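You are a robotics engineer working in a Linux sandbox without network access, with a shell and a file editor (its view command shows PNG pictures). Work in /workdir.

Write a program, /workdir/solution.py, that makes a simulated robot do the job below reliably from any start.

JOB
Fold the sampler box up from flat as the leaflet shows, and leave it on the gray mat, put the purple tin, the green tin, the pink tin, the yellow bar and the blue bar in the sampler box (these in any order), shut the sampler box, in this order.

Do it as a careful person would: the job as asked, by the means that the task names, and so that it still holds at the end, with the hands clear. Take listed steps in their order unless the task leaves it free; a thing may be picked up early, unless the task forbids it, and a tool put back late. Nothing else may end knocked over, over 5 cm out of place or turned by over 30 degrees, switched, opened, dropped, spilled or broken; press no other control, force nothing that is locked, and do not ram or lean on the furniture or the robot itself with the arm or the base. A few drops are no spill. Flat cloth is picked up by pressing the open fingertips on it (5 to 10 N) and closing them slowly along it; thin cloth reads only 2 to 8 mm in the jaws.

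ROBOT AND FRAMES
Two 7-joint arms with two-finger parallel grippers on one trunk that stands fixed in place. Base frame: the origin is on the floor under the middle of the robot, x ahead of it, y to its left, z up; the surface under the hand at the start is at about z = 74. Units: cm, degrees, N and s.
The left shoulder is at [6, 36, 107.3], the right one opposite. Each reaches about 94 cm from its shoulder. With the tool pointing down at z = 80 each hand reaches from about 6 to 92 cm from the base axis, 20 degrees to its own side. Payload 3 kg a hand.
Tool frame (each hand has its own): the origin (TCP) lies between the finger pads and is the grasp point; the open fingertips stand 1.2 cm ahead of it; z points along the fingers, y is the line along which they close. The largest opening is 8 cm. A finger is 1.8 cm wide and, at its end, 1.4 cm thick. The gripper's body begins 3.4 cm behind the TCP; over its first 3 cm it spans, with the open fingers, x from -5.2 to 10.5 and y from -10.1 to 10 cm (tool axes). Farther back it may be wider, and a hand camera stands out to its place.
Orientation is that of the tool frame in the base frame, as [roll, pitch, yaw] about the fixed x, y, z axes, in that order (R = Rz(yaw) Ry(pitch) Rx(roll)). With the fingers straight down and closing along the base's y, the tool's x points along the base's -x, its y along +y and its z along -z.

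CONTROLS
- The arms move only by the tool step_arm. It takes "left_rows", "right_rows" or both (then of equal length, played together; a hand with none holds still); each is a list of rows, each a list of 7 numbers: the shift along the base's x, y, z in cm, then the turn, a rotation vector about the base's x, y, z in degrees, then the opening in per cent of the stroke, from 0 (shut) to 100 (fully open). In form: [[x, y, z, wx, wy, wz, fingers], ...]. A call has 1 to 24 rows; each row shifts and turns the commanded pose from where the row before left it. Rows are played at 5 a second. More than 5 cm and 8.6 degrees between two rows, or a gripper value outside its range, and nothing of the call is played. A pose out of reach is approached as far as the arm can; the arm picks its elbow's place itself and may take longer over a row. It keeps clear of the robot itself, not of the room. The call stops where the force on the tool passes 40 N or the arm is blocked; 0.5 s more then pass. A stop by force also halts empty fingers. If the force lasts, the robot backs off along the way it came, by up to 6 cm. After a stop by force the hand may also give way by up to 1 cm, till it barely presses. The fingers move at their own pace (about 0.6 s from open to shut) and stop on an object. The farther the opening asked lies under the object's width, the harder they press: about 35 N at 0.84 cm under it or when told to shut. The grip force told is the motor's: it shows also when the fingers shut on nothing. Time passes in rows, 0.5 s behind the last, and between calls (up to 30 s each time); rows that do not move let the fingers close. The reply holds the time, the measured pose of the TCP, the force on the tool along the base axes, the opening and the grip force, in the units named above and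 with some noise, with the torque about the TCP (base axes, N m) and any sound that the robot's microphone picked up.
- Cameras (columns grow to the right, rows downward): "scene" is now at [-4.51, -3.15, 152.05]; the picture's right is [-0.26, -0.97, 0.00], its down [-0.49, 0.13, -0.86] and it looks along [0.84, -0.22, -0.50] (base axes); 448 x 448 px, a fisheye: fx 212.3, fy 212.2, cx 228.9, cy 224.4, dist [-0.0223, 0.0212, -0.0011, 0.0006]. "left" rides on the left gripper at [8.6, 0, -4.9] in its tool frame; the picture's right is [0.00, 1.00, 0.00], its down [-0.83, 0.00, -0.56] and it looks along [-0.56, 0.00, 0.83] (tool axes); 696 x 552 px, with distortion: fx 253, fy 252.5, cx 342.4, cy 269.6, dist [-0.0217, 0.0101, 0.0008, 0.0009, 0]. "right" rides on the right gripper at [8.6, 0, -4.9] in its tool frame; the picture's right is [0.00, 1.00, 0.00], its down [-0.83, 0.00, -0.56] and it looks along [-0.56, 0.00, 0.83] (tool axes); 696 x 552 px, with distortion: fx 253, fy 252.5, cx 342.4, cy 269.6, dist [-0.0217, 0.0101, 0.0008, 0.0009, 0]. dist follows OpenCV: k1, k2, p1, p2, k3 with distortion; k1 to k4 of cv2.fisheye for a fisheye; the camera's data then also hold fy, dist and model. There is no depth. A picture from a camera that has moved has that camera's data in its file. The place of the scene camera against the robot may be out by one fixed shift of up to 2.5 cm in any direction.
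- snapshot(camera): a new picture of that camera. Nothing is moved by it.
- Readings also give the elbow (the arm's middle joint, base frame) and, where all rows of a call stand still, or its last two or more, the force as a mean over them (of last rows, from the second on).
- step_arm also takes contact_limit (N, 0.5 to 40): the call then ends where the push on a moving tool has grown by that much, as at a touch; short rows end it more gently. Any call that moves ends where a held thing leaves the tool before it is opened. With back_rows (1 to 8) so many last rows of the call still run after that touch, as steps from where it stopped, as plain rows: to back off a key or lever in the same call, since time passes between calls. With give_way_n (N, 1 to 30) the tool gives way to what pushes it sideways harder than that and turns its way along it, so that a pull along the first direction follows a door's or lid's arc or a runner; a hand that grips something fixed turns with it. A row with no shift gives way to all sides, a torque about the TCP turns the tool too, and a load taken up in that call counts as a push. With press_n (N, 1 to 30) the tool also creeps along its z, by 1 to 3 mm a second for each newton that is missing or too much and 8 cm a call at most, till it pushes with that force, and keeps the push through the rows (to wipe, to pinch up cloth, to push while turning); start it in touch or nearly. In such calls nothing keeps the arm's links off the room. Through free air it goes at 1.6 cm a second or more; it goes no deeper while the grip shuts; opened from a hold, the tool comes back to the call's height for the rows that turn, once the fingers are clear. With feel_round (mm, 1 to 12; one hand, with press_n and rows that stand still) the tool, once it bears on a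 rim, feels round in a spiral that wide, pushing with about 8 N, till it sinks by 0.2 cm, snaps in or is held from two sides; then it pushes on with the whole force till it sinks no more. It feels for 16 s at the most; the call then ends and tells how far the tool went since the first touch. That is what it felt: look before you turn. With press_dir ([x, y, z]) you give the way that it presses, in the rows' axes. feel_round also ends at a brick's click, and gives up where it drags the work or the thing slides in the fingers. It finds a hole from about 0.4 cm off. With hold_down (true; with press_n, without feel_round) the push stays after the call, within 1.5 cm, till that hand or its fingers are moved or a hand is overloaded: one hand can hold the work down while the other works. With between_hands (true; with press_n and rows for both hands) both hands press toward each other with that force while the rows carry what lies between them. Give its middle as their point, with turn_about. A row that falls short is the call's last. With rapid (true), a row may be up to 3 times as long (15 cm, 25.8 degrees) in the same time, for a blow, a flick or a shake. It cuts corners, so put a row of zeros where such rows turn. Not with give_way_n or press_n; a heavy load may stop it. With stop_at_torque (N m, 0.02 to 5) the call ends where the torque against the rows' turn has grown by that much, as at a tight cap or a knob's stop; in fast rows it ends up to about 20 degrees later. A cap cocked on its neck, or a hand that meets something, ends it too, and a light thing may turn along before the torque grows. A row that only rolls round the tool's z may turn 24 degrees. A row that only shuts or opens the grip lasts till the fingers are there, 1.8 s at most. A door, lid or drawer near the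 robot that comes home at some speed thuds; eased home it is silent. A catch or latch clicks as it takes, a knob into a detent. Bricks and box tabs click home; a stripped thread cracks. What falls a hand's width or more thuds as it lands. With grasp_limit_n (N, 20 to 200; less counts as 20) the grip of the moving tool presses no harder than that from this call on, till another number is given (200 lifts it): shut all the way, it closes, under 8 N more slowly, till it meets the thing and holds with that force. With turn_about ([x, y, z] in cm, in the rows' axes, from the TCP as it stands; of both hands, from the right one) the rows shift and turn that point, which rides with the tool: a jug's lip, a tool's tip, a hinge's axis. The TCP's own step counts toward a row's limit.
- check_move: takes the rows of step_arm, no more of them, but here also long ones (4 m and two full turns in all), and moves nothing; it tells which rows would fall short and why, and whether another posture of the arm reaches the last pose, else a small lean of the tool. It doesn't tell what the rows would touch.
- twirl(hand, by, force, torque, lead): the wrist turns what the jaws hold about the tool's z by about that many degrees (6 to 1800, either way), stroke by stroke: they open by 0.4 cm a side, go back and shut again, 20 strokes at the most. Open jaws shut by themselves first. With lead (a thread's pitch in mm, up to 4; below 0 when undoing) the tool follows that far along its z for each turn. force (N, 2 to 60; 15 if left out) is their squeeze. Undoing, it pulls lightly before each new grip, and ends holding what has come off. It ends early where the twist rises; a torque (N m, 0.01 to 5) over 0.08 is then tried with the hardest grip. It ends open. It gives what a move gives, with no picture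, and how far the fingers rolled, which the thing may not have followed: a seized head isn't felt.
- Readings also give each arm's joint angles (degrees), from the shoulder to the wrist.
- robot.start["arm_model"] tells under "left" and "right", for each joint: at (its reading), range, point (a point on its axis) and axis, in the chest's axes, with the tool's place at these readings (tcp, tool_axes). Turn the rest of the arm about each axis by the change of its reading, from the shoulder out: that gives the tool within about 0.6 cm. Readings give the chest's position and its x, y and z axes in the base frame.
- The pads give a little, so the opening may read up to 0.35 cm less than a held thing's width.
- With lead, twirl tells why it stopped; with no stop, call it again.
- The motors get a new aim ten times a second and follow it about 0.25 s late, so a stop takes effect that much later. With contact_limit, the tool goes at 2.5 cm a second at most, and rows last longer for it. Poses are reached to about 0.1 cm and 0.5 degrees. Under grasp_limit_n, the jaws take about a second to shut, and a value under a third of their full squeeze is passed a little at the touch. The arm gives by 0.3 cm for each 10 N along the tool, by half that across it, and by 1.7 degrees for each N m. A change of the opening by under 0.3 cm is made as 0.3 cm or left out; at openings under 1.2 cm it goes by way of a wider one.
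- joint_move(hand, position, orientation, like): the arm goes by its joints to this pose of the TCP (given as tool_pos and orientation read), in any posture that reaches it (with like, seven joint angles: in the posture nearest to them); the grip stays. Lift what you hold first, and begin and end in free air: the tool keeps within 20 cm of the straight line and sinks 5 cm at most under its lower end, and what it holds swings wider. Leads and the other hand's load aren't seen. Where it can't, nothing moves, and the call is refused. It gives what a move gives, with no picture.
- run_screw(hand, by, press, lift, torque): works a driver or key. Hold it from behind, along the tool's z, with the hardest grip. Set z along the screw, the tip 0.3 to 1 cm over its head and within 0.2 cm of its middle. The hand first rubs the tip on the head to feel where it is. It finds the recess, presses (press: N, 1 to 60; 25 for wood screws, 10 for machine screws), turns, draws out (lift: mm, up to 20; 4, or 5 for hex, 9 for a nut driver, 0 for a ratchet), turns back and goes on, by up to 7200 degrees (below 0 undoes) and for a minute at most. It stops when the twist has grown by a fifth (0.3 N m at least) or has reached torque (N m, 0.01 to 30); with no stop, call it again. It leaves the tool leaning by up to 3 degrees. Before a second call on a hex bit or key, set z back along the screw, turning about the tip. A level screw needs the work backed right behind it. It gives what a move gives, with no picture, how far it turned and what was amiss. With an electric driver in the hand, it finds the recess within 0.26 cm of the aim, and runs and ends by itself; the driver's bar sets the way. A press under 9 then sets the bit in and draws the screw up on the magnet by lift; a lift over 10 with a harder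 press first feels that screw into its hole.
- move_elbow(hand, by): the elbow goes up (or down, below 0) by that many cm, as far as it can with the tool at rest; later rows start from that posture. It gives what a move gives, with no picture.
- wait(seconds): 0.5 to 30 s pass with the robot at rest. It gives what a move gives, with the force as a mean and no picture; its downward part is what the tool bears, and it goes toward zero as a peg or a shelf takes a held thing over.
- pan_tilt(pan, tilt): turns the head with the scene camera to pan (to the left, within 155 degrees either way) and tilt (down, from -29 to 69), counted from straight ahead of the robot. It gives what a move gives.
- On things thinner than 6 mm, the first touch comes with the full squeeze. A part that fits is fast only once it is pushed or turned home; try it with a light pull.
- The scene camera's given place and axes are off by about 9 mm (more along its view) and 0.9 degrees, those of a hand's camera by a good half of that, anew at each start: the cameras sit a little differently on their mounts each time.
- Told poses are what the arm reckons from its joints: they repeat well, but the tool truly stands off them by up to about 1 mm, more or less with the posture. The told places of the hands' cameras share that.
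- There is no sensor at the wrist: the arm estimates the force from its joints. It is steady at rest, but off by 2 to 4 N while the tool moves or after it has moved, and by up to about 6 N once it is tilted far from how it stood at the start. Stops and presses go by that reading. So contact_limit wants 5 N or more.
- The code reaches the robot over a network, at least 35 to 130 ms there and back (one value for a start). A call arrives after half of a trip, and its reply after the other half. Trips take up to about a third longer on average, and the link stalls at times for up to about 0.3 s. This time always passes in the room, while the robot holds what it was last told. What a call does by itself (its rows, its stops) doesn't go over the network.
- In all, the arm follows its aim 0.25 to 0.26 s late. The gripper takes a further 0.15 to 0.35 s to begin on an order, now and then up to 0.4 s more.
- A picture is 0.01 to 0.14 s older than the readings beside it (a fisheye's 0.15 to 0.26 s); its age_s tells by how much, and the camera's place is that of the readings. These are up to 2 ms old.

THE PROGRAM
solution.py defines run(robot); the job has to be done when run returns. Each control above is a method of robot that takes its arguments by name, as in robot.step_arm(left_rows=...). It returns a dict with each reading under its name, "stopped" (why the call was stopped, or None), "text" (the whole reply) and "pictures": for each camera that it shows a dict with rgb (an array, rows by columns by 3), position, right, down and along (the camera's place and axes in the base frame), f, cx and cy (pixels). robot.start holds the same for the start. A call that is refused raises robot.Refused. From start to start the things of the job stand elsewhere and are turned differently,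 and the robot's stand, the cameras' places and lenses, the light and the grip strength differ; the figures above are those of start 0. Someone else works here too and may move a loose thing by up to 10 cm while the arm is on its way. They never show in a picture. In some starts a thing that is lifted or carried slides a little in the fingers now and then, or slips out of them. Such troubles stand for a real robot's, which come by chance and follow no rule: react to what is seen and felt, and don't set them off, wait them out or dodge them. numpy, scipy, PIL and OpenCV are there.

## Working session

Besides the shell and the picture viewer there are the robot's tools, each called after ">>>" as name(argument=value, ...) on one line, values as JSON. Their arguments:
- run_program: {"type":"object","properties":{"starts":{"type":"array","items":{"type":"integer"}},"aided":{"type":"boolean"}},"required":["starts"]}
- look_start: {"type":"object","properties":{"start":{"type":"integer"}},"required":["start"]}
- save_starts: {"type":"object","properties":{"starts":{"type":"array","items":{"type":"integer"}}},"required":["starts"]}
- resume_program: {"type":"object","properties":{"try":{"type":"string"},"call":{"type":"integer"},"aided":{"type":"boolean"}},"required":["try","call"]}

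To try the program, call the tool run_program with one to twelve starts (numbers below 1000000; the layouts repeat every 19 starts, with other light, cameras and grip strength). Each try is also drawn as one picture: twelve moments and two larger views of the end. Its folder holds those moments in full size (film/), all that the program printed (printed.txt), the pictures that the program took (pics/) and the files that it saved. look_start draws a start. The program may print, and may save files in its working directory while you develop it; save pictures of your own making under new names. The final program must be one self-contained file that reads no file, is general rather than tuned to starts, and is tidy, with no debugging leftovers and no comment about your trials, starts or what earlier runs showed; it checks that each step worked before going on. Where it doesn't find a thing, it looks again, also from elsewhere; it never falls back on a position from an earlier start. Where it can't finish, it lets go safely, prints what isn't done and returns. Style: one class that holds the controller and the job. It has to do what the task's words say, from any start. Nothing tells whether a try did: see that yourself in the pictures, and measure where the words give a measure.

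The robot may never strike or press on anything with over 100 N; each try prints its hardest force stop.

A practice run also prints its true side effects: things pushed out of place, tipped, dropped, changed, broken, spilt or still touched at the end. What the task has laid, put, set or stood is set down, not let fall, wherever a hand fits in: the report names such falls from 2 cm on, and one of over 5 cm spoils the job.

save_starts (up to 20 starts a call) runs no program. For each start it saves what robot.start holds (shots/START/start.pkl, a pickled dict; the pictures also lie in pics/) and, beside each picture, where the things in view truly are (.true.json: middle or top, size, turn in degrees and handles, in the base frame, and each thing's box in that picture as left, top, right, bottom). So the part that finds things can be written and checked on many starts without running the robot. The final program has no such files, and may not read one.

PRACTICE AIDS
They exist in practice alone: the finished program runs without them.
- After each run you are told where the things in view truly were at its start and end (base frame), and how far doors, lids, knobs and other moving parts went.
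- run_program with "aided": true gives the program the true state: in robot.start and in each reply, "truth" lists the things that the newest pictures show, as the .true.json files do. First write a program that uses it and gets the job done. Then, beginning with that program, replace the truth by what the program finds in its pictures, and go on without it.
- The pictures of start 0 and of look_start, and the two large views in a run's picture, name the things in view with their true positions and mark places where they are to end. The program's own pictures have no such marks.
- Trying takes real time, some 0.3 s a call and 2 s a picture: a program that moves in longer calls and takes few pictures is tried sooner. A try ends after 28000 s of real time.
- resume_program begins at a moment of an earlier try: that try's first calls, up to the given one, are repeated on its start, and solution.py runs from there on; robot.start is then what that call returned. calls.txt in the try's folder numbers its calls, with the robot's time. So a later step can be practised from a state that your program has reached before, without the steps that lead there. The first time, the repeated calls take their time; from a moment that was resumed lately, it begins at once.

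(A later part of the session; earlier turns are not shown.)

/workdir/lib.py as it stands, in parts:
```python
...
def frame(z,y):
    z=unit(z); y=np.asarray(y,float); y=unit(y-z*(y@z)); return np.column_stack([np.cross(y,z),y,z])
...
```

```bash
cd /workdir && for r in runs/012* runs/013* runs/014* runs/015*; do echo == $r; cut -c1-230 $r/printed.txt | tail -22; done
```

```text
== runs/012_start8
drag t=13.8 box [49.3, -7.8, 74.2] -178.0 0| L 12.09 1.45 1.53 F -4.5 -0.8 8.7 | R 15.61 28.95 26.00 F 1.0 1.2 -0.2 | BW=0 FW=0 IW=0 LBE=0 LS=0 RBE=0 RFE=0 RS=0 WT=0
drag t=15.6 box [46.9, -7.9, 74.2] -178.0 0| L 15.36 1.97 1.48 F -4.2 -0.0 6.5 | R 15.61 28.96 26.00 F 0.8 0.4 -0.1 | BW=0 FW=0 IW=0 LBE=0 LS=0 RBE=0 RFE=0 RS=0 WT=0
drag t=17.0 box [46.2, -8.1, 74.2] -179.0 0| L 16.18 2.14 1.51 F -4.1 -0.9 9.7 | R 15.61 28.96 26.00 F 0.9 0.5 -0.2 | BW=0 FW=0 IW=0 LBE=0 LS=0 RBE=0 RFE=0 RS=-0 WT=0
under t=29.6 box [47.0, -8.0, 74.2] -178.0 0| L -5.54 -6.68 1.77 F -12.1 -2.4 14.2 | R 14.19 1.88 1.04 F 18.8 2.6 7.2 | BW=-0 FW=0 IW=-0 LFE=0 LS=0 RBE=0 RFE=0 RS=-4 WT=0
0.4 [-0.0, -5.1, -6.8]
0.8 [-0.2, -5.9, -6.2]
1.3 [-0.3, -6.4, -6.9]
2.0 [-0.3, -6.7, -6.9]
== runs/013_start8
drag t=12.8 box [49.1, -7.8, 74.2] -178.0 0| L 12.20 1.50 1.49 F -4.3 -1.4 8.3 | R 15.64 28.94 25.99 F 1.3 0.7 -0.3 | BW=0 FW=0 IW=0 LBE=0 LS=0 RBE=0 RFE=0 RS=0 WT=0
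drag t=14.6 box [46.9, -7.9, 74.2] -178.0 0| L 15.22 2.01 1.50 F -4.6 -0.4 8.2 | R 15.64 28.93 25.99 F 1.9 0.6 -0.8 | BW=0 FW=0 IW=0 LBE=0 LS=0 RBE=0 RFE=0 RS=0 WT=0
drag t=15.9 box [46.2, -8.1, 74.2] -179.0 0| L 16.12 2.23 1.48 F -4.0 -0.1 8.7 | R 15.64 28.94 25.99 F 2.4 0.9 -0.6 | BW=0 FW=0 IW=0 LBE=0 LS=0 RBE=0 RFE=0 RS=0 WT=0
under t=27.8 box [46.2, -8.1, 74.2] -179.0 0| L -5.03 -6.50 1.70 F 2.4 1.5 14.5 | R 9.91 14.36 14.76 F 1.1 -0.1 0.2 | BW=-0 FW=0 IW=-0 LFE=0 LS=0 RBE=0 RFE=0 RW=0 WT=0
0.4 [0.0, 0.0, 0.0]
0.8 [0.0, 0.0, 0.0]
1.3 [0.0, 0.0, 0.0]
2.0 [0.0, 0.0, 0.0]
== runs/014_start8
drag t=13.2 box [49.0, -3.5, 74.2] -179.0 0| L 12.84 -3.42 1.49 F -3.9 0.4 6.9 | R 7.79 26.11 24.02 F 0.2 1.0 -1.1 | BW=0 FW=0 IW=0 LFE=0 LS=0 RBE=0 RFE=0 RS=0 WT=0
drag t=14.9 box [46.8, -3.0, 74.2] -178.0 0| L 15.85 -3.60 1.49 F -5.6 -0.1 9.4 | R 7.79 26.11 24.02 F 0.2 1.1 -1.0 | BW=0 FW=0 IW=0 LFE=0 LS=0 RBE=0 RFE=0 RS=0 WT=0
drag t=16.3 box [46.2, -3.0, 74.2] -179.0 0| L 16.65 -3.57 1.52 F -3.7 0.9 7.0 | R 7.78 26.11 24.02 F 0.2 1.0 -1.1 | BW=0 FW=0 IW=0 LFE=0 LS=0 RBE=0 RFE=0 RS=0 WT=0
under t=27.9 box [46.4, -3.0, 74.2] -179.0 0| L -5.14 -6.48 1.73 F -2.8 2.6 13.1 | R 10.76 2.03 2.25 F 4.6 0.6 0.0 | BW=-0 FW=0 IW=0 LFE=0 LS=0 RBE=0 RFE=0 RS=-0 WT=0
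0.5 [8.5, 1.2, 1.2]
0.8 [12.2, 1.3, 1.3]
1.2 [15.3, 1.7, 1.7]
1.8 [19.5, 4.9, 4.9]
45 [42.8, 18.3, 18.3]
60 [18.3, 18.3, 18.3]
90 [18.3, 18.3, 18.3]
105 [18.3, 18.3, 18.3]
120 [18.3, 18.3, 18.3]
135 [18.3, 18.3, 18.3]
150 [18.3, 18.3, 18.3]
18.3
18.3
end t=200.6 box [47.3, -3.2, 74.2] -176.0 0| L -5.07 -6.51 1.72 F -4.1 1.0 15.1 | R 12.67 2.09 3.35 F 0.0 0.0 -0.9 | BW=-0 FW=0 IW=-0 LBE=0 LFE=1 LS=0 LID=0 RBE=0 RFE=0 RW=0 RS=18 WT=-0
== runs/015_start8
start t=65.3 box [47.5, -3.1, 74.2] -176.0 0| L -4.46 -6.48 1.72 F -6.9 0.8 14.2 | R 11.36 1.32 3.96 F 1.2 0.6 1.4 | FW=0 IW=-0 LFE=1 LS=0 RBE=0 RFE=0 RS=18 WT=-0
60 [57.1, 25.9, 25.8] [ 5.1  1.3 -0.4] [ 0.3  0.1 -0.4]
90 [78.7, 37.3, 37.3] [4.2 1.9 1.1] [ 0.8 -0.2 -0.2]
105 [97.0, 47.0, 47.0] [ 8.1 -0.1  2.7] [ 0.9 -0.1 -0.3]
120 [95.1, 49.0, 49.0] [9.4 2.8 1.6] [0.9 1.2 0.6]
135 [92.3, 49.6, 49.6] [7.4 1.2 1.4] [ 1.3 -0.4  0.7]
150 [90.3, 49.6, 49.6] [6.5 1.3 2.2] [ 1.4  0.1 -0.1]
49.6
49.6
end t=178.3 box [47.9, -3.6, 74.2] -172.0 0| L -4.35 -6.41 1.69 F -4.8 1.5 14.8 | R 11.93 2.80 3.40 F 1.4 0.4 0.1 | FW=0 IW=-0 LFE=1 LS=0 RBE=0 RFE=0 RS=50 WT=-0
```

```bash
cd /workdir && for r in runs/016*; do echo == $r; cut -c1-230 $r/printed.txt | tail -30; cat $r/solution.py; done
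```

```text
== runs/016_start8
110 [107.6, 52.6] [ 4.5 -0.4  1.5]
130 [128.3, 63.7] [ 2.4 -0.8  3.1]
150 [143.4, 72.1] [7.1 0.2 9.4]
165 [151.8, 79.7] [12.9  2.6 23.1]
175 [162.8, 85.8] [11.3  1.6 21.5]
180 [163.5, 89.9] [13.9  3.3 29.7]
held 97.4
97.4
end t=180.2 box [47.9, -3.5, 74.2] -172.0 0| L -4.45 -6.53 1.68 F -4.7 1.7 14.7 | R 13.79 3.03 3.87 F 1.0 0.2 0.8 | FW=0 IW=-0 LFE=1 LS=0 RBE=-46 RFE=-46 RS=97 WT=-0
import sys,os
sys.path.insert(0,'/workdir')
from lib import *
def run(robot):
    c=Dev(robot)
    def ang(): c.upd(c.last); return c.T['sampler box right side']['now']
    R=c.F([0,0,-1],[-1,0,0])
    c.go(right=[c.tip((13,3,8),R),c.tip((15,3,8),R)+(0,),c.tip((15,3,2.5),R)],step=1.5)
    def at(a,r=4.2):
        x=9.13+r*cd(a)+0.15*sd(a); z=0.17+r*sd(a)-0.15*cd(a)
        return c.tip((x,3,z),R,(0,1.4,1.2))
    for A0 in (110,130,150,165,175,180):
        c.go(right=[at(a) for a in list(range(60,A0,10))+[A0]],step=0.8); A=[ang()]; f=c.B.T@np.array(c.last['right_contact_force'])
        c.go(right=[at(a) for a in range(A0-10,39,-10)],step=0.8); A.append(ang())
        print(A0,A,f.round(1))
    c.go(right=[at(a) for a in list(range(60,175,10))+[175]],step=0.8); robot.wait(seconds=15)
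    c.go(right=[at(a) for a in range(A0-10,39,-10)],step=0.8); print('held',ang())
    c.last=robot.wait(seconds=30); print(ang()); c.st('end')
    c.snap('left')
```

```bash
cd /workdir && cat > job.py <<'EOF'
import numpy as np
from scipy.spatial.transform import Rotation as Rot

HANDS = ('left', 'right')
UP = np.array([0.0, 0.0, 1.0])
TABLE = 74.0
WRIST_MID = {'left': 5.0, 'right': 75.0}
TIP, FINGER = 1.2, 1.4


def turn(axis, degrees):
    return Rot.from_rotvec(np.radians(degrees) * np.asarray(axis, float)).as_matrix()


def heading(degrees):
    return np.array([np.cos(np.radians(degrees)), np.sin(np.radians(degrees)), 0.0])


def sin(degrees):
    return np.sin(np.radians(degrees))


def cos(degrees):
    return np.cos(np.radians(degrees))


def wrap(degrees, about=0.0):
    return (degrees - about + 180.0) % 360.0 - 180.0 + about


class Job:
    def __init__(self, robot):
        self.robot = robot
        self.now = robot.start
        self.jaw = {h: 8.0 for h in HANDS}
        self.origin = np.zeros(3)
        self.axes = np.eye(3)

    # ---------------------------------------------------------------- motion
    def pose(self, hand):
        return (np.array(self.now[hand + '_tool_pos'], float),
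                Rot.from_euler('xyz', self.now[hand + '_orientation'], degrees=True).as_matrix())

    def rows(self, hand, path):
        def split(R):
            yaw = wrap(np.degrees(np.arctan2(-R[0, 1], R[1, 1])), WRIST_MID[hand])
            return yaw, turn(UP, -yaw) @ R
        p, R = self.pose(hand)
        rows = []
        for stop in path:
            p1, R1 = stop.get('p', p), stop.get('R', R)
            p1 = p1 + stop.get('by', 0.0)
            g0, g1 = self.jaw[hand], stop.get('gap', self.jaw[hand])
            (y0, L0), (y1, L1) = split(R), split(R1)
            tilt = Rot.from_matrix(L1 @ L0.T).as_rotvec()
            angle = np.hypot(y1 - y0, np.degrees(np.linalg.norm(tilt)))
            n = int(np.ceil(max(np.linalg.norm(p1 - p) / stop.get('step', 4.0), angle / 8.0, stop.get('rows', 1)) - 1e-6))
            for i in range(1, n + 1):
                Ri = turn(UP, y0 + (y1 - y0) * i / n) @ Rot.from_rotvec(tilt * i / n).as_matrix() @ L0
                gap = g0 + (g1 - g0) * i / n if stop.get('ramp') else g1
                rows.append([*((p1 - p) / n), *Rot.from_matrix(Ri @ R.T).as_rotvec(degrees=True), gap / 8 * 100])
                R = Ri
            p, self.jaw[hand] = p1, g1
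        return rows

    def move(self, left=None, right=None, **options):
        plans = {h: self.rows(h, path) for h, path in zip(HANDS, (left, right)) if path}
        n = max(map(len, plans.values()))
        for rows in plans.values():
            rows += [[0.0] * 6 + rows[-1][6:]] * (n - len(rows))
        for i in range(0, n, 24):
            self.play({h + '_rows': np.array(rows[i:i + 24], float).tolist() for h, rows in plans.items()}, options)
            if self.now['stopped']:
                return False
        return True

    def play(self, rows, options):
        self.now = self.robot.step_arm(**rows, **options)

    def go(self, hand, path, **options):
        return self.move(**{hand: path}, **options)

    def wait(self, seconds):
        self.now = self.robot.wait(seconds=seconds)

    def at(self, point, facing, lean=(0, 0), back=None, **more):
        """A stop with the fingertips at a point of the box's frame."""
        R = turn([-lean[1], lean[0], 0], 1.0) @ turn(UP, facing) @ np.diag([1.0, -1.0, -1.0])
        p = np.asarray(point, float) - TIP * R[:, 2]
        if back is not None:
            p = p - R[:, 1] * np.sign(R[:, 1] @ back[0]) * back[1]
        return dict(p=self.origin + self.axes @ p, R=self.axes @ R, **more)

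    def local(self, hand):
        p, R = self.pose(hand)
        return self.axes.T @ (p + TIP * R[:, 2] - self.origin)

    def press(self, hand, force, rows=4):
        return self.go(hand, [dict(rows=rows)], press_n=force, press_dir=[0, 0, -1], hold_down=True)
EOF
cat > dev.py <<'EOF'
import numpy as np
from job import *
SH={'back wall':'BW','left back ear':'LBE','left side':'LS','lid':'LID','left lid wing':'LW','right back ear':'RBE','front wall':'FW','wall top':'WT','left front ear':'LFE','inner wall':'IW','right lid wing':'RW','right side':'RS','right front ear':'RFE','lid flap':'FL'}
def hand_boxes(g):
    return [((-.9,g/2,-.7),(.9,g/2+1.4,1.2)),((-.9,-g/2-1.4,-.7),(.9,-g/2,1.2)),((-1,g/2,-3.4),(1,g/2+2.7,-.7)),((-1,-g/2-2.7,-3.4),(1,-g/2,-.7)),
      ((-2.2,-10.3,-10.5),(2.2,10.3,-3.4)),((-5.2,-1.6,-8.2),(-2,1.6,-4.7)),((2,-2.2,-8.4),(10.7,2.2,-4.6)),((-4.2,-4.2,-30),(4.2,4.2,-10.5))]
def cloud(g):
    P=[]
    for a,b in hand_boxes(g):
        ax=[np.linspace(a[i],b[i],max(2,int((b[i]-a[i])/1.2)+1)) for i in range(3)]
        Q=np.stack(np.meshgrid(*ax),-1).reshape(-1,3); P.append(Q[(np.isclose(Q,a)|np.isclose(Q,b)).any(1)])
    return np.vstack(P)
CL={}
def clear(pa,Ra,ga,pb,Rb,gb):
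    k=round(ga); P=CL.setdefault(k,None)
    if P is None: P=CL[k]=cloud(k)
    Q=(P@Ra.T+pa-pb)@Rb
    return min(np.linalg.norm(np.maximum(0,np.maximum(np.array(a)-Q,Q-np.array(b))),axis=1).min() for a,b in hand_boxes(gb))
class DevMixin:
    quiet=False
    def init_dev(s):
        s.T={}; s.seen=[]; s.upd(s.robot.start); s.ncall=0
        for h in HANDS: s.jaw[h]=min(8.0,round(s.now[h+'_finger_gap'],1))
    def upd(s,r):
        if r.get('truth'): s.seen=[t['name'] for t in r['truth']]
        for t in r.get('truth',[]): s.T[t['name']]=t
    def setbox(s):
        b=s.T['sampler box']; s.origin=np.array([b['centre'][0],b['centre'][1],74.0]); s.axes=turn(UP,b['yaw'])
    def play(s,rows,options):
        S={h:list(s.pose(h))+[s.now[h+'_finger_gap']] for h in HANDS}; m=99
        if np.linalg.norm(S['left'][0]-S['right'][0])<60:
          for i in range(len(next(iter(rows.values())))):
            for h in HANDS:
                if h+'_rows' in rows:
                    r=rows[h+'_rows'][i]; S[h]=[S[h][0]+r[:3],turn(r[3:6],1)@S[h][1],r[6]*.08]
            if np.linalg.norm(S['left'][0]-S['right'][0])<28: m=min(m,clear(*S['left'],*S['right']))
        if m<1.0: print('  !! hand clearance %.1f'%m)
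        super().play(rows,options); s.upd(s.now)
        if s.now['stopped']: print('  STOP',s.now['stopped'])
        for l in s.now['text'].split('\n'):
            if 'sound' in l or 'hear' in l or 'click' in l: print('  SOUND',l)
    def wait(s,t):
        super().wait(t); s.upd(s.now)
    def snap(s,c):
        r=s.robot.snapshot(camera=c); s.upd(r); return r['pictures'][c]
    def st(s,tag='',only=None,hands=HANDS):
        b=s.T['sampler box']; d=s.axes.T@(np.array(b['centre'])-s.origin)
        a=' '.join(f"{SH[n[12:]]}={s.T[n]['now']:.0f}" for n in sorted(s.seen) if n[12:] in SH and (SH[n[12:]] in only if only else abs(s.T[n]['now'])>1.5))
        f=lambda h:h[0].upper()+' '+' '.join(f'{v:.1f}' for v in s.local(h))+' F '+' '.join(f'{v:.0f}' for v in s.axes.T@np.array(s.now[h+'_contact_force']))+' g%.1f'%s.now[h+'_finger_gap']
        print(f"{tag} t={s.now['clock']:.0f} box {d[0]:.1f} {d[1]:.1f} {d[2]:.1f} y{wrap(b['yaw'],180):.0f} t{b['tilt']}|",' | '.join(f(h) for h in hands),'|',a)
EOF
cat > solution.py <<'EOF'
import sys
sys.path.insert(0,'/workdir')
from dev import *
class D(DevMixin,Job):
    def drag(s,to):
        s.go('left',[s.at((0,-2,8),-90),s.at((0,-2,1.2),-90,step=2),s.at((0,-2,.5),-90,step=.4)])
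        for i in range(4):
            b=s.T['sampler box']; d=np.r_[np.array(to)-np.array(b['centre'][:2]),0]; dy=wrap(180-b['yaw'])
            if np.linalg.norm(d)<0.4 and abs(dy)<1.1: break
            p,R=s.pose('left')
            s.go('left',[dict(rows=2),dict(by=d,R=turn(UP,dy)@R,step=1.0,rows=int(max(3,abs(dy)/2.5)))],press_n=8,press_dir=[0,0,-1]); s.st('drag',hands=['left'])
        s.go('left',[dict(by=UP*3,step=1.5)]); s.setbox()
    def fold(s,hand,hinge,out,L,facing,end,verbose=True):
        u=heading(out); H=np.array([*hinge,0.0]); bk=(-u,FINGER)
        at=lambda r,z,**k: s.at(H+u*r+UP*z,facing,back=bk,**k)
        s.go(hand,[at(L+.7,2,gap=0),at(L+.7,.6,step=1)])
        s.go(hand,[at(L+.7,.05,step=.2),at(L+.2,.05,step=.25),at(L-.2,.05,step=.15)]); s.st('in',hands=[hand])
        inw=s.axes@-u
        s.go(hand,[dict(rows=3),dict(by=UP*1.2,step=.1)]+[dict(by=UP*.3+inw*(L*(np.sqrt(1-((z)/L)**2)-np.sqrt(1-((z+.3)/L)**2)))) for z in np.arange(1.1,2.7,.3)],press_n=6,press_dir=list(inw)); s.st('up',hands=[hand])
        for i in range(4):
            s.go(hand,[dict(by=inw*.3,step=.15)]); s.st('push',hands=[hand])
        arc=lambda a,r=L-1.1,**k: at(r*cos(a)+.15*sin(a),.17+r*sin(a)-.15*cos(a),**k)
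        s.go(hand,[arc(60,step=.4)]); s.st('60',hands=[hand])
        s.go(hand,[arc(a) for a in np.linspace(70,end,8)]); s.st('end',hands=[hand])
        for t in (3,3,4):
            s.wait(t); s.st('hold',hands=[hand])
        s.go(hand,[arc(a) for a in np.linspace(end-15,60,5)]+[dict(by=UP*4)]); s.st('rel',hands=[hand])
def run(robot):
    s=D(robot); s.init_dev(); s.setbox()
    robot.pan_tilt(pan=-5,tilt=50)
    mat=s.T['gray mat']['top']
    s.go('right',[dict(p=np.array([45,-40,100.]),gap=0)]); s.snap('scene')
    s.drag((mat[0]-7,mat[1]-3))
    s.move(left=[s.at((-2,-4.5,2),-90,(0,-25),gap=8),s.at((-2,-4.5,1.0),-90,(0,-25),step=1)],right=[s.at((16.5,4.5,8),90)])
    s.press('left',20); s.st('held')
    s.fold('right',(9.13,4.5),0,5.27,90,141)
    s.move(left=[dict(by=UP*8,step=2)],right=[dict(by=UP*3)]); s.snap('scene'); s.st('done')
EOF
```

```text
(no output)
```

>>> run_program(starts=[8], aided=true)

```text
start 8: the program ran to its end; ended at 50 s after 25 calls; force stops 0; side effects: none; picture: runs/019_start8/film.png
truly, at the start (base frame, cm): sampler box middle [58.5, -7.8, 74.2], turned 174.0 degrees; gray mat top [57.1, -6.0, 74.0], turned -90.0 degrees; purple tin middle [58.8, 23.8, 75.9], turned -125.0 degrees; sampler box inside top [58.5, -7.9, 74.3], turned 174.0 degrees; green tin middle [51.4, 29.0, 75.9], turned -125.0 degrees; pink tin middle [44.1, 34.1, 75.9], turned -125.0 degrees; yellow bar middle [59.9, 32.3, 75.9], turned -125.0 degrees; blue bar middle [51.7, 38.0, 75.9], turned -125.0 degrees; cream prep board middle [53.6, 32.0, 74.5], turned -125.0 degrees; sampler box back wall middle [57.3, -17.9, 74.2], turned to -0.0 degrees (shut 90.0, open 0.0); sampler box right side middle [46.8, -6.4, 74.2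], turned to -0.0 degrees (shut 90.0, open 0.0); sampler box right back ear middle [45.7, -16.5, 74.2], turned to 0.0 degrees (shut 90.0, open 0.0); sampler box left side middle [70.2, -9.1, 74.2], turned to -0.0 degrees (shut 90.0, open 0.0); sampler box front wall middle [59.6, 2.4, 74.2], turned to -0.0 degrees (shut 90.0, open 0.0); sampler box left back ear middle [69.0, -19.2, 74.2], turned to 0.0 degrees (shut 90.0, open 0.0); sampler box lid middle [56.2, -27.6, 74.2], turned to 0.0 degrees (shut 90.0, open 0.0)
truly, at the end (base frame, cm): sampler box middle [50.3, -9.1, 74.2], turned -179.0 degrees; gray mat top [57.1, -6.0, 74.0], turned -90.0 degrees; purple tin middle [58.8, 23.8, 75.9], turned -125.0 degrees; sampler box inside top [50.3, -9.2, 74.3], turned -179.0 degrees; green tin middle [51.4, 29.0, 75.9], turned -125.0 degrees; pink tin middle [44.1, 34.1, 75.9], turned -125.0 degrees; yellow bar middle [59.9, 32.3, 75.9], turned -125.0 degrees; blue bar middle [51.7, 38.0, 75.9], turned -125.0 degrees; sampler box front wall middle [50.1, 1.1, 74.2], turned to 0.0 degrees (shut 90.0, open 0.0); sampler box wall top middle [50.1, 4.0, 74.2], turned to 0.0 degrees (shut 90.0, open 0.0); sampler box right side middle [38.5, -9.3, 74.2], turned to 0.2 degrees (shut 90.0, open 0.0); sampler box right back ear middle [38.7, -19.4, 74.2], turned to 0.0 degrees (shut 90.0, open 0.0); sampler box inner wall middle [50.1, 6.9, 74.2], turned to 0.0 degrees (shut 90.0, open 0.0); sampler box left front ear middle [61.9, 1.3, 74.2], turned to 0.0 degrees (shut 90.0, open 0.0); sampler box left side middle [62.1, -8.9, 74.2], turned to 0.0 degrees (shut 90.0, open 0.0); sampler box right front ear middle [38.4, 0.9, 74.2], turned to 0.0 degrees (shut 90.0, open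 0.0)
truly, parts that move: sampler box back wall turns from 90 (shut) to 0 (open) degrees: -0 at the start, -0 to -0 on the way, 0 at the end; sampler box right side turns from 90 (shut) to 0 (open) degrees: -0 at the start, -0 to 0.2 on the way, 0.2 at the end; sampler box right back ear turns from 90 (shut) to 0 (open) degrees: 0 at the start, 0 to 0 on the way, 0 at the end; sampler box left side turns from 90 (shut) to 0 (open) degrees: -0 at the start, -0 to -0 on the way, 0 at the end; sampler box front wall turns from 90 (shut) to 0 (open) degrees: -0 at the start, -0 to -0 on the way, 0 at the end; sampler box left back ear turns from 90 (shut) to 0 (open) degrees: 0 at the start, 0 to 0 on the way, 0 at the end; sampler box lid turns from 90 (shut) to 0 (open) degrees: 0 at the start, 0 to 0 on the way, 0 at the end; sampler box lid flap turns from 90 (shut) to 0 (open) degrees: 0 at the start, 0 to 0 on the way, 0 at the end
drag t=10 box 5.8 1.4 0.2 y181 t0| L 7.9 0.1 0.3 F -7 -4 9 g8.0 | 
drag t=12 box 7.6 1.9 0.2 y182 t0| L 10.4 0.7 0.3 F -6 -1 8 g8.0 | 
drag t=14 box 8.1 2.2 0.2 y181 t0| L 10.9 0.9 0.3 F -6 1 8 g8.0 | 
held t=19 box 0.0 0.1 0.2 y181 t0| L -2.0 -4.5 0.7 F 5 -2 21 g8.0 | R 16.5 4.5 8.0 F 1 -0 -0 g0.0 | 
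in t=23 box 0.0 0.1 0.2 y181 t0| R 15.7 4.6 0.1 F 4 1 0 g0.0 | 
up t=28 box -0.1 0.1 0.2 y181 t0| R 14.3 4.6 3.1 F 1 -0 -0 g0.0 | 
push t=29 box -0.1 0.1 0.2 y181 t0| R 14.0 4.6 3.1 F 1 0 0 g0.0 | 
push t=30 box -0.1 0.1 0.2 y181 t0| R 13.7 4.6 3.0 F 1 -0 -0 g0.0 | 
push t=31 box -0.1 0.1 0.2 y181 t0| R 13.5 4.6 3.1 F 1 -1 -0 g0.0 | 
push t=32 box -0.1 0.1 0.2 y181 t0| R 13.2 4.5 3.1 F 1 0 -0 g0.0 | 
60 t=33 box -0.1 0.1 0.2 y181 t0| R 12.7 4.6 3.6 F 1 0 -0 g0.0 | 
end t=35 box -0.1 0.1 0.2 y181 t0| R 7.4 4.5 3.0 F 1 0 0 g0.0 | 
hold t=38 box -0.1 0.1 0.2 y181 t0| R 7.4 4.5 3.0 F 1 0 1 g0.0 | 
hold t=42 box -0.1 0.1 0.2 y181 t0| R 7.4 4.5 3.0 F 1 0 0 g0.0 | 
hold t=47 box -0.1 0.1 0.2 y181 t0| R 7.4 4.5 3.0 F 1 0 0 g0.0 | 
rel t=48 box -0.1 0.1 0.2 y181 t0| R 12.8 4.5 7.7 F 1 1 -0 g0.0 | 
done t=50 box -0.1 0.1 0.2 y181 t0| L -2.0 -4.5 7.8 F -3 0 1 g8.0 | R 12.7 4.5 10.7 F 2 -0 0 g0.0 |
```

```bash
cd /workdir && cut -c1-150 runs/017_start8/printed.txt | head -50; cat runs/019_start8/calls.txt | head -12
```

```text
out 0 7 0.06 0 F [3.1 1.1 1.6] rise 0.78 edge 0.79 8.7 [58.9, -7.9, 74.2]
out 3 7 0.06 0 F [ 1.7 -0.3  2.8] rise 0.88 edge 0.83 9.1 [59.1, -8.0, 74.2]
STOP stopped in row 5 (right hand): the force on the tool passed its limit at 40 N (the readings are from after the stop); the commanded pose is now t
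out 0 7 0.15 0 F [1.4 0.5 0.1] rise 0.95 edge 0.55 6.0 [59.7, -8.0, 74.3]
out 6 7 0.1 0 F [3.4 1.2 3.6] rise 0.98 edge 0.01 0.1 [59.8, -8.1, 74.2]
STOP stopped in row 5 (right hand): the force on the tool passed its limit at 40 N (the readings are from after the stop); the commanded pose is now t
side 0 7 0.06 0 F [3.  1.  2.3] rise 1.03 edge 0.12 1.3 [60.4, -8.2, 74.2]
side 3 7 0.06 0 F [3.9 0.4 2.5] rise 0.94 edge 0.12 1.3 [60.7, -8.4, 74.2]
STOP stopped in row 5 (right hand): the force on the tool passed its limit at 40 N (the readings are from after the stop); the commanded pose is now t
side 0 7 0.15 0 F [3.4 1.  1.2] rise 0.96 edge 0.12 1.3 [60.7, -8.4, 74.2]
STOP stopped in row 3 (right hand): the force on the tool passed its limit at 40 N (the readings are from after the stop); the commanded pose is now t
side 6 7 0.1 0 F [ 1.5 -0.7  0.3] rise 1.09 edge 0.12 1.3 [60.8, -8.4, 74.2]
side 2 7 0.1 5 F [ 2.5 -0.7  1.8] rise 1.07 edge 0.10 1.1 [61.1, -8.5, 74.2]
side 2 11 0.1 5 F [4.6 2.  4.3] rise 1.04 edge 0.09 1.0 [61.4, -8.7, 74.2]
side -3 7 0.1 5 F [10.7  3.1 24.7] rise 1.01 edge 0.03 0.3 [61.5, -8.7, 74.2]
1 1.2 s pan_tilt
2 3.4 s step_arm
3 3.5 s snapshot
4 7.7 s step_arm
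5 10.4 s step_arm
6 12.0 s step_arm
7 13.6 s step_arm
8 14.6 s step_arm
9 17.6 s step_arm
10 19.1 s step_arm
11 20.5 s step_arm
12 22.9 s step_arm
```

```bash
cd /workdir && cat > solution.py <<'EOF'
import sys
sys.path.insert(0,'/workdir')
from dev import *
class D(DevMixin,Job):
    def ang(s): return s.T['sampler box right side']['now']
    def F(s): 
        return s.axes.T@np.array(s.now.get('right_mean force') or s.now['right_contact_force'])
    def trial(s,facing,off,z,inter,dz,lean=0,press=None,gap=0):
        s.setbox(); E=14.4+off
        at=lambda r,z,**k: s.at((E+r,4.5,z),facing,(lean,0),**k)
        s.go('right',[at(.6,1.2,gap=gap,step=.6),at(.5,z+.3,step=.4),at(.5,z,step=.15),dict(rows=2)]); a=s.local('right'); f0=s.F()
        s.go('right',[at(.1,z,step=.2),at(-inter,z,step=.15),dict(rows=2)]); b=s.local('right'); f=s.F()-f0
        inw=s.axes@[-1,0,0]; kw=dict(press_n=press,press_dir=list(inw)) if press else {}
        s.go('right',[dict(by=UP*1.0+inw*.1,step=dz*1.01),dict(rows=2)],**kw); c=s.local('right'); g=s.F()-f0
        print(f"f{facing} l{lean} z{z} i{inter} dz{dz} p{press}: z {a[2]:.2f} {b[2]:.2f} x {b[0]-E:.2f} F {f[0]:.1f} {f[2]:.1f} -> x {c[0]-E:.2f} F {g[0]:.1f} rise {c[2]-b[2]:.2f} edge {5.27*sin(s.ang()):.2f}")
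        s.go('right',[dict(by=-inw*.8+UP*.3,step=.4)])
def run(robot):
    s=D(robot); s.init_dev(); s.setbox(); s.snap('right')
    s.go('right',[s.at((16.5,4.5,2),90)])
    for z in (0.1,0.0,-0.1):
        for inter,dz in ((.2,.25),(.35,.25),(.35,.1)):
            s.trial(90,1.4,z,inter,dz)
    s.trial(90,1.4,0,.2,.25,press=4); s.trial(90,1.4,0,.2,.25,press=7)
    s.go('right',[s.at((16.5,4.5,2),90,gap=4)])
    for inter,dz in ((.2,.25),(.35,.25),(.5,.25)):
        s.trial(90,3.4,0,inter,dz,gap=4)
    s.go('right',[s.at((16.5,4.5,2),90,gap=0)]); s.st('end')
EOF
```

```text
(no output)
```

>>> resume_program(try="019_start8", call=10, aided=true)

```text
start 8: the program ran to its end; ended at 127 s after 60 calls; force stops 4, the hardest at 60 N; side effects: sampler is still touched; picture: runs/020_start8/film.png
truly, at the start (base frame, cm): sampler box middle [58.5, -7.8, 74.2], turned 174.0 degrees; gray mat top [57.1, -6.0, 74.0], turned -90.0 degrees; purple tin middle [58.8, 23.8, 75.9], turned -125.0 degrees; sampler box inside top [58.5, -7.9, 74.3], turned 174.0 degrees; green tin middle [51.4, 29.0, 75.9], turned -125.0 degrees; pink tin middle [44.1, 34.1, 75.9], turned -125.0 degrees; yellow bar middle [59.9, 32.3, 75.9], turned -125.0 degrees; blue bar middle [51.7, 38.0, 75.9], turned -125.0 degrees; cream prep board middle [53.6, 32.0, 74.5], turned -125.0 degrees; sampler box back wall middle [57.3, -17.9, 74.2], turned to -0.0 degrees (shut 90.0, open 0.0); sampler box right side middle [46.8, -6.4, 74.2], turned to -0.0 degrees (shut 90.0, open 0.0); sampler box right back ear middle [45.7, -16.5, 74.2], turned to 0.0 degrees (shut 90.0, open 0.0); sampler box left side middle [70.2, -9.1, 74.2], turned to -0.0 degrees (shut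 90.0, open 0.0); sampler box front wall middle [59.6, 2.4, 74.2], turned to -0.0 degrees (shut 90.0, open 0.0); sampler box left back ear middle [69.0, -19.2, 74.2], turned to 0.0 degrees (shut 90.0, open 0.0); sampler box lid middle [56.2, -27.6, 74.2], turned to 0.0 degrees (shut 90.0, open 0.0)
truly, at the end (base frame, cm): sampler box middle [52.6, -9.0, 74.2], turned -178.0 degrees; gray mat top [57.1, -6.0, 74.0], turned -90.0 degrees; purple tin middle [58.8, 23.8, 75.9], turned -125.0 degrees; sampler box inside top [52.6, -9.2, 74.3], turned -178.0 degrees; green tin middle [51.4, 29.0, 75.9], turned -125.0 degrees; pink tin middle [44.1, 34.1, 75.9], turned -125.0 degrees; yellow bar middle [59.9, 32.3, 75.9], turned -125.0 degrees; blue bar middle [51.7, 38.0, 75.9], turned -125.0 degrees; sampler box front wall middle [52.2, 1.2, 74.2], turned to 0.0 degrees (shut 90.0, open 0.0); sampler box right side middle [40.8, -9.5, 74.2], turned to 0.7 degrees (shut 90.0, open 0.0); sampler box wall top middle [52.1, 4.1, 74.2], turned to 0.0 degrees (shut 90.0, open 0.0); sampler box right back ear middle [41.2, -19.6, 74.2], turned to 0.0 degrees (shut 90.0, open 0.0); sampler box inner wall middle [52.0, 7.0, 74.2], turned to 0.0 degrees (shut 90.0, open 0.0); sampler box right front ear middle [40.5, 0.7, 74.2], turned to 0.0 degrees (shut 90.0, open 0.0); sampler box left side middle [64.3, -8.6, 74.2], turned to 0.0 degrees (shut 90.0, open 0.0); sampler box left front ear middle [63.9, 1.6, 74.2], turned to 0.1 degrees (shut 90.0, open 0.0)
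truly, parts that move: sampler box back wall turns from 90 (shut) to 0 (open) degrees: -0 at the start, -0 to -0 on the way, -0 at the end; sampler box right side turns from 90 (shut) to 0 (open) degrees: -0 at the start, -0 to 9.4 on the way, 0.7 at the end; sampler box right back ear turns from 90 (shut) to 0 (open) degrees: 0 at the start, 0 to 0 on the way, 0 at the end; sampler box left side turns from 90 (shut) to 0 (open) degrees: -0 at the start, -0 to -0 on the way, 0 at the end; sampler box front wall turns from 90 (shut) to 0 (open) degrees: -0 at the start, -0 to 0.1 on the way, 0 at the end; sampler box left back ear turns from 90 (shut) to 0 (open) degrees: 0 at the start, 0 to 0 on the way, 0 at the end; sampler box lid turns from 90 (shut) to 0 (open) degrees: 0 at the start, 0 to 0 on the way, 0 at the end; sampler box lid flap turns from 90 (shut) to 0 (open) degrees: 0 at the start, 0 to 0 on the way, 0 at the end
f90 l0 z0.1 i0.2 dz0.25 pNone: z 0.08 0.09 x -0.19 F 1.7 -0.4 -> x -0.26 F 1.4 rise 0.96 edge 0.82
f90 l0 z0.1 i0.35 dz0.25 pNone: z 0.11 0.10 x -0.19 F 6.4 3.8 -> x -0.27 F 3.2 rise 0.84 edge 0.84
f90 l0 z0.1 i0.35 dz0.1 pNone: z 0.09 0.10 x -0.22 F 3.4 0.6 -> x -0.32 F 4.5 rise 0.84 edge 0.83
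f90 l0 z0.0 i0.2 dz0.25 pNone: z 0.03 0.04 x -0.15 F 3.2 2.3 -> x -0.28 F 1.7 rise 0.90 edge 0.86
f90 l0 z0.0 i0.35 dz0.25 pNone: z 0.07 0.05 x -0.18 F 5.9 3.3 -> x -0.32 F 2.9 rise 0.77 edge 0.77
f90 l0 z0.0 i0.35 dz0.1 pNone: z 0.04 0.06 x -0.26 F 3.5 1.0 -> x -0.38 F 1.5 rise 0.80 edge 0.79
  STOP stopped in row 5 (right hand): the force on the tool passed its limit at 40 N (the readings are from after the stop); the commanded pose is now the measured one
f90 l0 z-0.1 i0.2 dz0.25 pNone: z 0.03 0.07 x 0.17 F -0.7 -4.2 -> x 0.05 F -0.1 rise 0.91 edge 0.00
  STOP stopped in row 7 (right hand): the force on the tool passed its limit at 46 N (the readings are from after the stop); the commanded pose is now the measured one
f90 l0 z-0.1 i0.35 dz0.25 pNone: z 0.03 0.05 x -0.14 F -2.1 -2.3 -> x -0.20 F -1.1 rise 1.01 edge 0.00
  STOP stopped in row 4 (right hand): the force on the tool passed its limit at 60 N (the readings are from after the stop); the commanded pose is now the measured one
f90 l0 z-0.1 i0.35 dz0.1 pNone: z 0.03 0.05 x 0.25 F -0.5 -5.5 -> x 0.19 F -1.9 rise 1.04 edge 0.00
  STOP stopped in row 7 (right hand): the force on the tool passed its limit at 40 N (the readings are from after the stop); the commanded pose is now the measured one
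f90 l0 z0 i0.2 dz0.25 p4: z 0.04 0.05 x -0.20 F 3.2 7.7 -> x -0.43 F 0.0 rise 1.00 edge 0.01
f90 l0 z0 i0.2 dz0.25 p7: z 0.06 0.04 x -0.14 F 1.1 2.8 -> x -0.79 F -0.1 rise 0.91 edge 0.03
f90 l0 z0 i0.2 dz0.25 pNone: z 0.05 0.04 x 0.07 F 9.9 5.1 -> x -0.33 F -0.7 rise 0.96 edge 0.12
f90 l0 z0 i0.35 dz0.25 pNone: z 0.04 0.06 x 0.30 F 15.4 5.4 -> x -0.34 F -0.0 rise 0.91 edge 0.08
f90 l0 z0 i0.5 dz0.25 pNone: z 0.09 0.08 x -0.38 F 5.3 6.0 -> x -0.58 F -0.7 rise 0.83 edge 0.06
end t=127 box -0.6 0.0 0.2 y182 t0| L -0.5 -4.5 0.7 F -1 1 -0 g8.0 | R 16.5 4.4 2.0 F 2 1 0 g0.0 |
```

```bash
cd /workdir && cat > solution.py <<'EOF'
import sys
sys.path.insert(0,'/workdir')
from dev import *
class D(DevMixin,Job):
    def ang(s): return s.T['sampler box right side']['now']
    def F(s): 
        return s.axes.T@np.array(s.now.get('right_mean force') or s.now['right_contact_force'])
    def trial(s,z,inter,dz,lim=None,off=1.4,gap=0):
        s.setbox(); E=14.4+off
        at=lambda r,z,**k: s.at((E+r,4.5,z),90,**k)
        s.go('right',[at(.6,1.0,gap=gap,step=.6),at(.5,z+.2,step=.4),at(.5,z,step=.2),dict(rows=1)]); a=s.local('right'); f0=s.F()
        inw=s.axes@[-1,0,0]
        if lim:
            s.go('right',[at(-.6,z,step=.1),dict(by=inw*inter),dict(by=UP*1.0+inw*.1,step=dz*1.01)],contact_limit=lim,back_rows=5)
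        else:
            s.go('right',[at(.1,z,step=.2),at(-inter,z,step=.3),dict(by=UP*1.0+inw*.1,step=dz*1.01)])
        c=s.local('right'); g=s.F()-f0
        print(f"z{z} i{inter} dz{dz} lim{lim}: z {a[2]:.2f} -> x {c[0]-E:.2f} F {g[0]:.1f} rise {c[2]-a[2]:.2f} edge {5.27*sin(s.ang()):.2f}")
        s.go('right',[dict(by=-inw*.8+UP*.2,step=.4)])
def run(robot):
    s=D(robot); s.init_dev(); s.setbox(); s.snap('right')
    s.go('right',[s.at((16.5,4.5,2),90)])
    for z in (0.1,0.17,0.24):
        for inter in (.1,.3,.5,.75):
            s.trial(z,inter,.25)
    s.st('mid')
    for inter in (0,.1,.2): s.trial(.1,inter,.25,lim=6)
    s.trial(.1,.4,.5); s.trial(.1,.4,.5)
    s.go('right',[s.at((16.5,4.5,2),90,gap=0)]); s.st('end')
EOF
```

```text
(no output)
```

>>> resume_program(try="019_start8", call=10, aided=true)

```text
start 8: the program ran to its end; ended at 113 s after 54 calls; force stops 0; side effects: sampler is still touched; picture: runs/021_start8/film.png
truly, at the start (base frame, cm): sampler box middle [58.5, -7.8, 74.2], turned 174.0 degrees; gray mat top [57.1, -6.0, 74.0], turned -90.0 degrees; purple tin middle [58.8, 23.8, 75.9], turned -125.0 degrees; sampler box inside top [58.5, -7.9, 74.3], turned 174.0 degrees; green tin middle [51.4, 29.0, 75.9], turned -125.0 degrees; pink tin middle [44.1, 34.1, 75.9], turned -125.0 degrees; yellow bar middle [59.9, 32.3, 75.9], turned -125.0 degrees; blue bar middle [51.7, 38.0, 75.9], turned -125.0 degrees; cream prep board middle [53.6, 32.0, 74.5], turned -125.0 degrees; sampler box back wall middle [57.3, -17.9, 74.2], turned to -0.0 degrees (shut 90.0, open 0.0); sampler box right side middle [46.8, -6.4, 74.2], turned to -0.0 degrees (shut 90.0, open 0.0); sampler box right back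 ear middle [45.7, -16.5, 74.2], turned to 0.0 degrees (shut 90.0, open 0.0); sampler box left side middle [70.2, -9.1, 74.2], turned to -0.0 degrees (shut 90.0, open 0.0); sampler box front wall middle [59.6, 2.4, 74.2], turned to -0.0 degrees (shut 90.0, open 0.0); sampler box left back ear middle [69.0, -19.2, 74.2], turned to 0.0 degrees (shut 90.0, open 0.0); sampler box lid middle [56.2, -27.6, 74.2], turned to 0.0 degrees (shut 90.0, open 0.0)
truly, at the end (base frame, cm): sampler box middle [50.9, -9.0, 74.2], turned -177.0 degrees; gray mat top [57.1, -6.0, 74.0], turned -90.0 degrees; purple tin middle [58.8, 23.8, 75.9], turned -125.0 degrees; sampler box inside top [51.0, -9.2, 74.3], turned -177.0 degrees; green tin middle [51.4, 29.0, 75.9], turned -125.0 degrees; pink tin middle [44.1, 34.1, 75.9], turned -125.0 degrees; yellow bar middle [59.9, 32.3, 75.9], turned -125.0 degrees; blue bar middle [51.7, 38.0, 75.9], turned -125.0 degrees; sampler box front wall middle [50.4, 1.2, 74.2], turned to 0.0 degrees (shut 90.0, open 0.0); sampler box right side middle [39.2, -9.7, 74.2], turned to 0.0 degrees (shut 90.0, open 0.0); sampler box right back ear middle [39.8, -19.8, 74.2], turned to 0.0 degrees (shut 90.0, open 0.0); sampler box wall top middle [50.2, 4.1, 74.2], turned to -0.0 degrees (shut 90.0, open 0.0); sampler box left side middle [62.7, -8.4, 74.2], turned to 0.0 degrees (shut 90.0, open 0.0); sampler box inner wall middle [50.1, 6.9, 74.2], turned to -0.0 degrees (shut 90.0, open 0.0); sampler box left front ear middle [62.1, 1.8, 74.2], turned to 0.0 degrees (shut 90.0, open 0.0); sampler box right front ear middle [38.7, 0.5, 74.2], turned to 0.0 degrees (shut 90.0, open 0.0)
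truly, parts that move: sampler box back wall turns from 90 (shut) to 0 (open) degrees: -0 at the start, -0 to -0 on the way, -0 at the end; sampler box right side turns from 90 (shut) to 0 (open) degrees: -0 at the start, -0 to 10.2 on the way, 0 at the end; sampler box right back ear turns from 90 (shut) to 0 (open) degrees: 0 at the start, 0 to 0 on the way, 0 at the end; sampler box left side turns from 90 (shut) to 0 (open) degrees: -0 at the start, -0 to -0 on the way, 0 at the end; sampler box front wall turns from 90 (shut) to 0 (open) degrees: -0 at the start, -0 to -0 on the way, 0 at the end; sampler box left back ear turns from 90 (shut) to 0 (open) degrees: 0 at the start, 0 to 0 on the way, 0 at the end; sampler box lid turns from 90 (shut) to 0 (open) degrees: 0 at the start, 0 to 0 on the way, 0 at the end; sampler box wall top turns from 90 (shut) to 0 (open) degrees: 0 at the start, 0 to 0 on the way, -0 at the end
z0.1 i0.1 dz0.25 limNone: z 0.08 -> x -0.12 F -0.3 rise 0.97 edge 0.10
z0.1 i0.3 dz0.25 limNone: z 0.15 -> x -0.25 F 2.7 rise 0.81 edge 0.78
z0.1 i0.5 dz0.25 limNone: z 0.08 -> x -0.42 F 4.0 rise 0.92 edge 0.92
z0.1 i0.75 dz0.25 limNone: z 0.07 -> x -0.61 F 6.3 rise 0.90 edge 0.92
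z0.17 i0.1 dz0.25 limNone: z 0.09 -> x -0.21 F 0.3 rise 1.11 edge 0.11
z0.17 i0.3 dz0.25 limNone: z 0.14 -> x -0.22 F 3.6 rise 0.97 edge 0.88
z0.17 i0.5 dz0.25 limNone: z 0.17 -> x -0.35 F 6.0 rise 0.89 edge 0.92
z0.17 i0.75 dz0.25 limNone: z 0.09 -> x -0.47 F 8.5 rise 0.97 edge 0.85
z0.24 i0.1 dz0.25 limNone: z 0.27 -> x -0.21 F -0.9 rise 0.96 edge 0.00
z0.24 i0.3 dz0.25 limNone: z 0.28 -> x -0.27 F 3.4 rise 0.90 edge 0.93
z0.24 i0.5 dz0.25 limNone: z 0.18 -> x -0.69 F -0.7 rise 1.10 edge 0.02
z0.24 i0.75 dz0.25 limNone: z 0.30 -> x -0.52 F 6.3 rise 0.80 edge 0.92
mid t=82 box -0.2 -0.1 0.2 y183 t0| L -2.0 -4.6 0.7 F -5 0 20 g8.0 | R 15.8 4.5 1.4 F 2 0 0 g0.0 | 
z0.1 i0 dz0.25 lim6: z 0.15 -> x -0.21 F 1.3 rise 0.91 edge 0.92
z0.1 i0.1 dz0.25 lim6: z 0.17 -> x -0.15 F -0.3 rise 0.91 edge 0.00
z0.1 i0.2 dz0.25 lim6: z 0.11 -> x -0.20 F 4.7 rise 0.89 edge 0.90
z0.1 i0.4 dz0.5 limNone: z 0.15 -> x -0.29 F 5.3 rise 0.76 edge 0.84
z0.1 i0.4 dz0.5 limNone: z 0.15 -> x -0.27 F 4.8 rise 0.78 edge 0.89
end t=113 box 0.1 -0.0 0.2 y183 t0| L -1.8 -4.5 0.7 F -5 1 21 g8.0 | R 16.4 4.5 2.0 F 2 1 0 g0.0 |
```

```bash
cd /workdir
cat > stages.py <<'EOF'
from dev import *
class D(DevMixin,Job):
    def drag(s,to):
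        s.go('left',[s.at((0,-2,8),0),s.at((0,-2,1.2),0,step=2),s.at((0,-2,.5),0,step=.4)])
        for i in range(4):
            b=s.T['sampler box']; d=np.r_[np.array(to)-np.array(b['centre'][:2]),0]; dy=wrap(180-b['yaw'])
            if np.linalg.norm(d)<0.4 and abs(dy)<1.1: break
            p,R=s.pose('left')
            s.go('left',[dict(rows=2),dict(by=d,R=turn(UP,dy)@R,step=1.0,rows=int(max(3,abs(dy)/2.5)))],press_n=8,press_dir=[0,0,-1]); s.st('drag',hands=['left'])
        s.go('left',[dict(by=UP*3,step=1.5)]); s.setbox()
    def fold(s,hand,hinge,out,L,facing,end,hold):
        u=heading(out); H=np.array([*hinge,0.0]); bk=(-u,FINGER)
        at=lambda r,z,**k: s.at(H+u*r+UP*z,facing,back=bk,**k)
        arc=lambda a,r=L-1.1,**k: at(r*cos(a)+.15*sin(a),.17+r*sin(a)-.15*cos(a),**k)
        s.go(hand,[at(L+.7,7,gap=0),at(L+.7,2,step=2.5),at(L+.7,.6,step=.7)])
        s.go(hand,[at(L+.6,.12,step=.25),at(L+.1,.12,step=.25),at(L-.5,.12,step=.3)]+[at((L-d)*cos(a),.12+(L-d)*sin(a),step=k) for a,d,k in((11,.5,.33),(22,.55,.5),(34,.65,.6),(47,.85,.6),(60,1.1,.6))]); s.st('60',hands=[hand])
        s.go(hand,[arc(a) for a in np.linspace(72,end-6,7)]+[arc(end)]); s.st('end',hands=[hand])
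        s.wait(hold); s.st('hold',hands=[hand])
        s.go(hand,[arc(a) for a in np.linspace(end-18,70,5)]+[dict(by=UP*5)]); s.st('rel',hands=[hand])
    def pin(s,hand,y,**other):
        s.move(**{hand:[s.at((0,y,9),0,gap=8),s.at((0,y,1.4),0,step=2.5),s.at((0,y,.6),0,step=.5)]},**other)
        s.press(hand,20)
    def sides(s):
        s.pin('left',-11.5,right=[s.at((16.5,5.5,10),90,gap=0)])
        s.fold('right',(9.13,5.5),0,5.27,90,141,4)
        s.go('left',[dict(by=UP*9,step=2)]); s.setbox()
        s.move(left=[s.at((-16.5,-5.5,10),-90,gap=0)],right=[s.at((0,14,10),0,gap=8)])
        s.pin('right',11.5)
        s.fold('left',(-9.13,-5.5),180,5.27,-90,146,8)
        s.go('right',[dict(by=UP*9,step=2)]); s.setbox(); s.snap('scene'); s.st('sides')
    def clamp(s,hand,side):
        e=1 if hand=='right' else -1
        at=lambda x,z,**k: s.at((side*x,e*5,z),90*e,(0,20*e),**k)
        s.go(hand,[at(9.7,8,gap=4),at(9.7,3,step=1.7)])
        s.go(hand,[at(9.5,3,gap=0,rows=5),at(9.3,3,rows=2)],grasp_limit_n=20); s.st('clamp',hands=[hand]); s.setbox()
    def unclamp(s,hand):
        s.go(hand,[dict(gap=3,rows=4),dict(by=UP*5.5,step=2)])
    def ear(s,hand,side):
        e=1 if hand=='right' else -1; g=5.0
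        at=lambda x,y,z=3.2,**k: s.at((side*x,e*y,z),90*e,(0,12*e),**k)
        arc=lambda a,z=3.2,**k: at(9.13-3.9*sin(a)+.7+g/2,7.27+3.9*cos(a),z,**k)
        s.go(hand,[arc(-38,8,gap=g),arc(-38,step=1.7)]+[arc(a) for a in range(-20,121,14)]); s.st('swept',hands=[hand])
        s.go(hand,[at(9.13-3.4+.7+g/2,3.9,rows=2),at(9.25-.33,3.9,gap=.65,ramp=True,rows=6),dict(rows=5)]); s.st('pinch',hands=[hand])
        s.go(hand,[at(9.13-3.4+.7+g/2,3.9,gap=g,ramp=True,rows=4),arc(120),arc(100),arc(80),arc(65),arc(65,8.5,step=2)]); s.st('ear',hands=[hand])
    def ears(s):
        for side in (1,-1):
            s.move(left=[s.at((side*12,-10,10),-90,(0,-12),gap=5)],right=[s.at((side*10,6,10),90,(0,20),gap=4)])
            s.clamp('right',side); s.ear('left',side); s.unclamp('right')
            s.go('right',[s.at((side*12,10,9),90,(0,12),gap=5)])
            s.clamp('left',side); s.ear('right',side); s.unclamp('left')
        s.snap('scene'); s.snap('left'); s.snap('right'); s.st('ears')
EOF
cat > solution.py <<'EOF'
import sys
sys.path.insert(0,'/workdir')
from stages import *
def run(robot):
    s=D(robot); s.init_dev(); s.setbox()
    robot.pan_tilt(pan=-5,tilt=50)
    mat=s.T['gray mat']['top']
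    s.go('right',[dict(p=np.array([45,-40,100.]),gap=0)]); s.snap('scene')
    s.drag((mat[0]-6,mat[1]-3))
    s.sides()
    s.ears()
EOF
```

```text
(no output)
```

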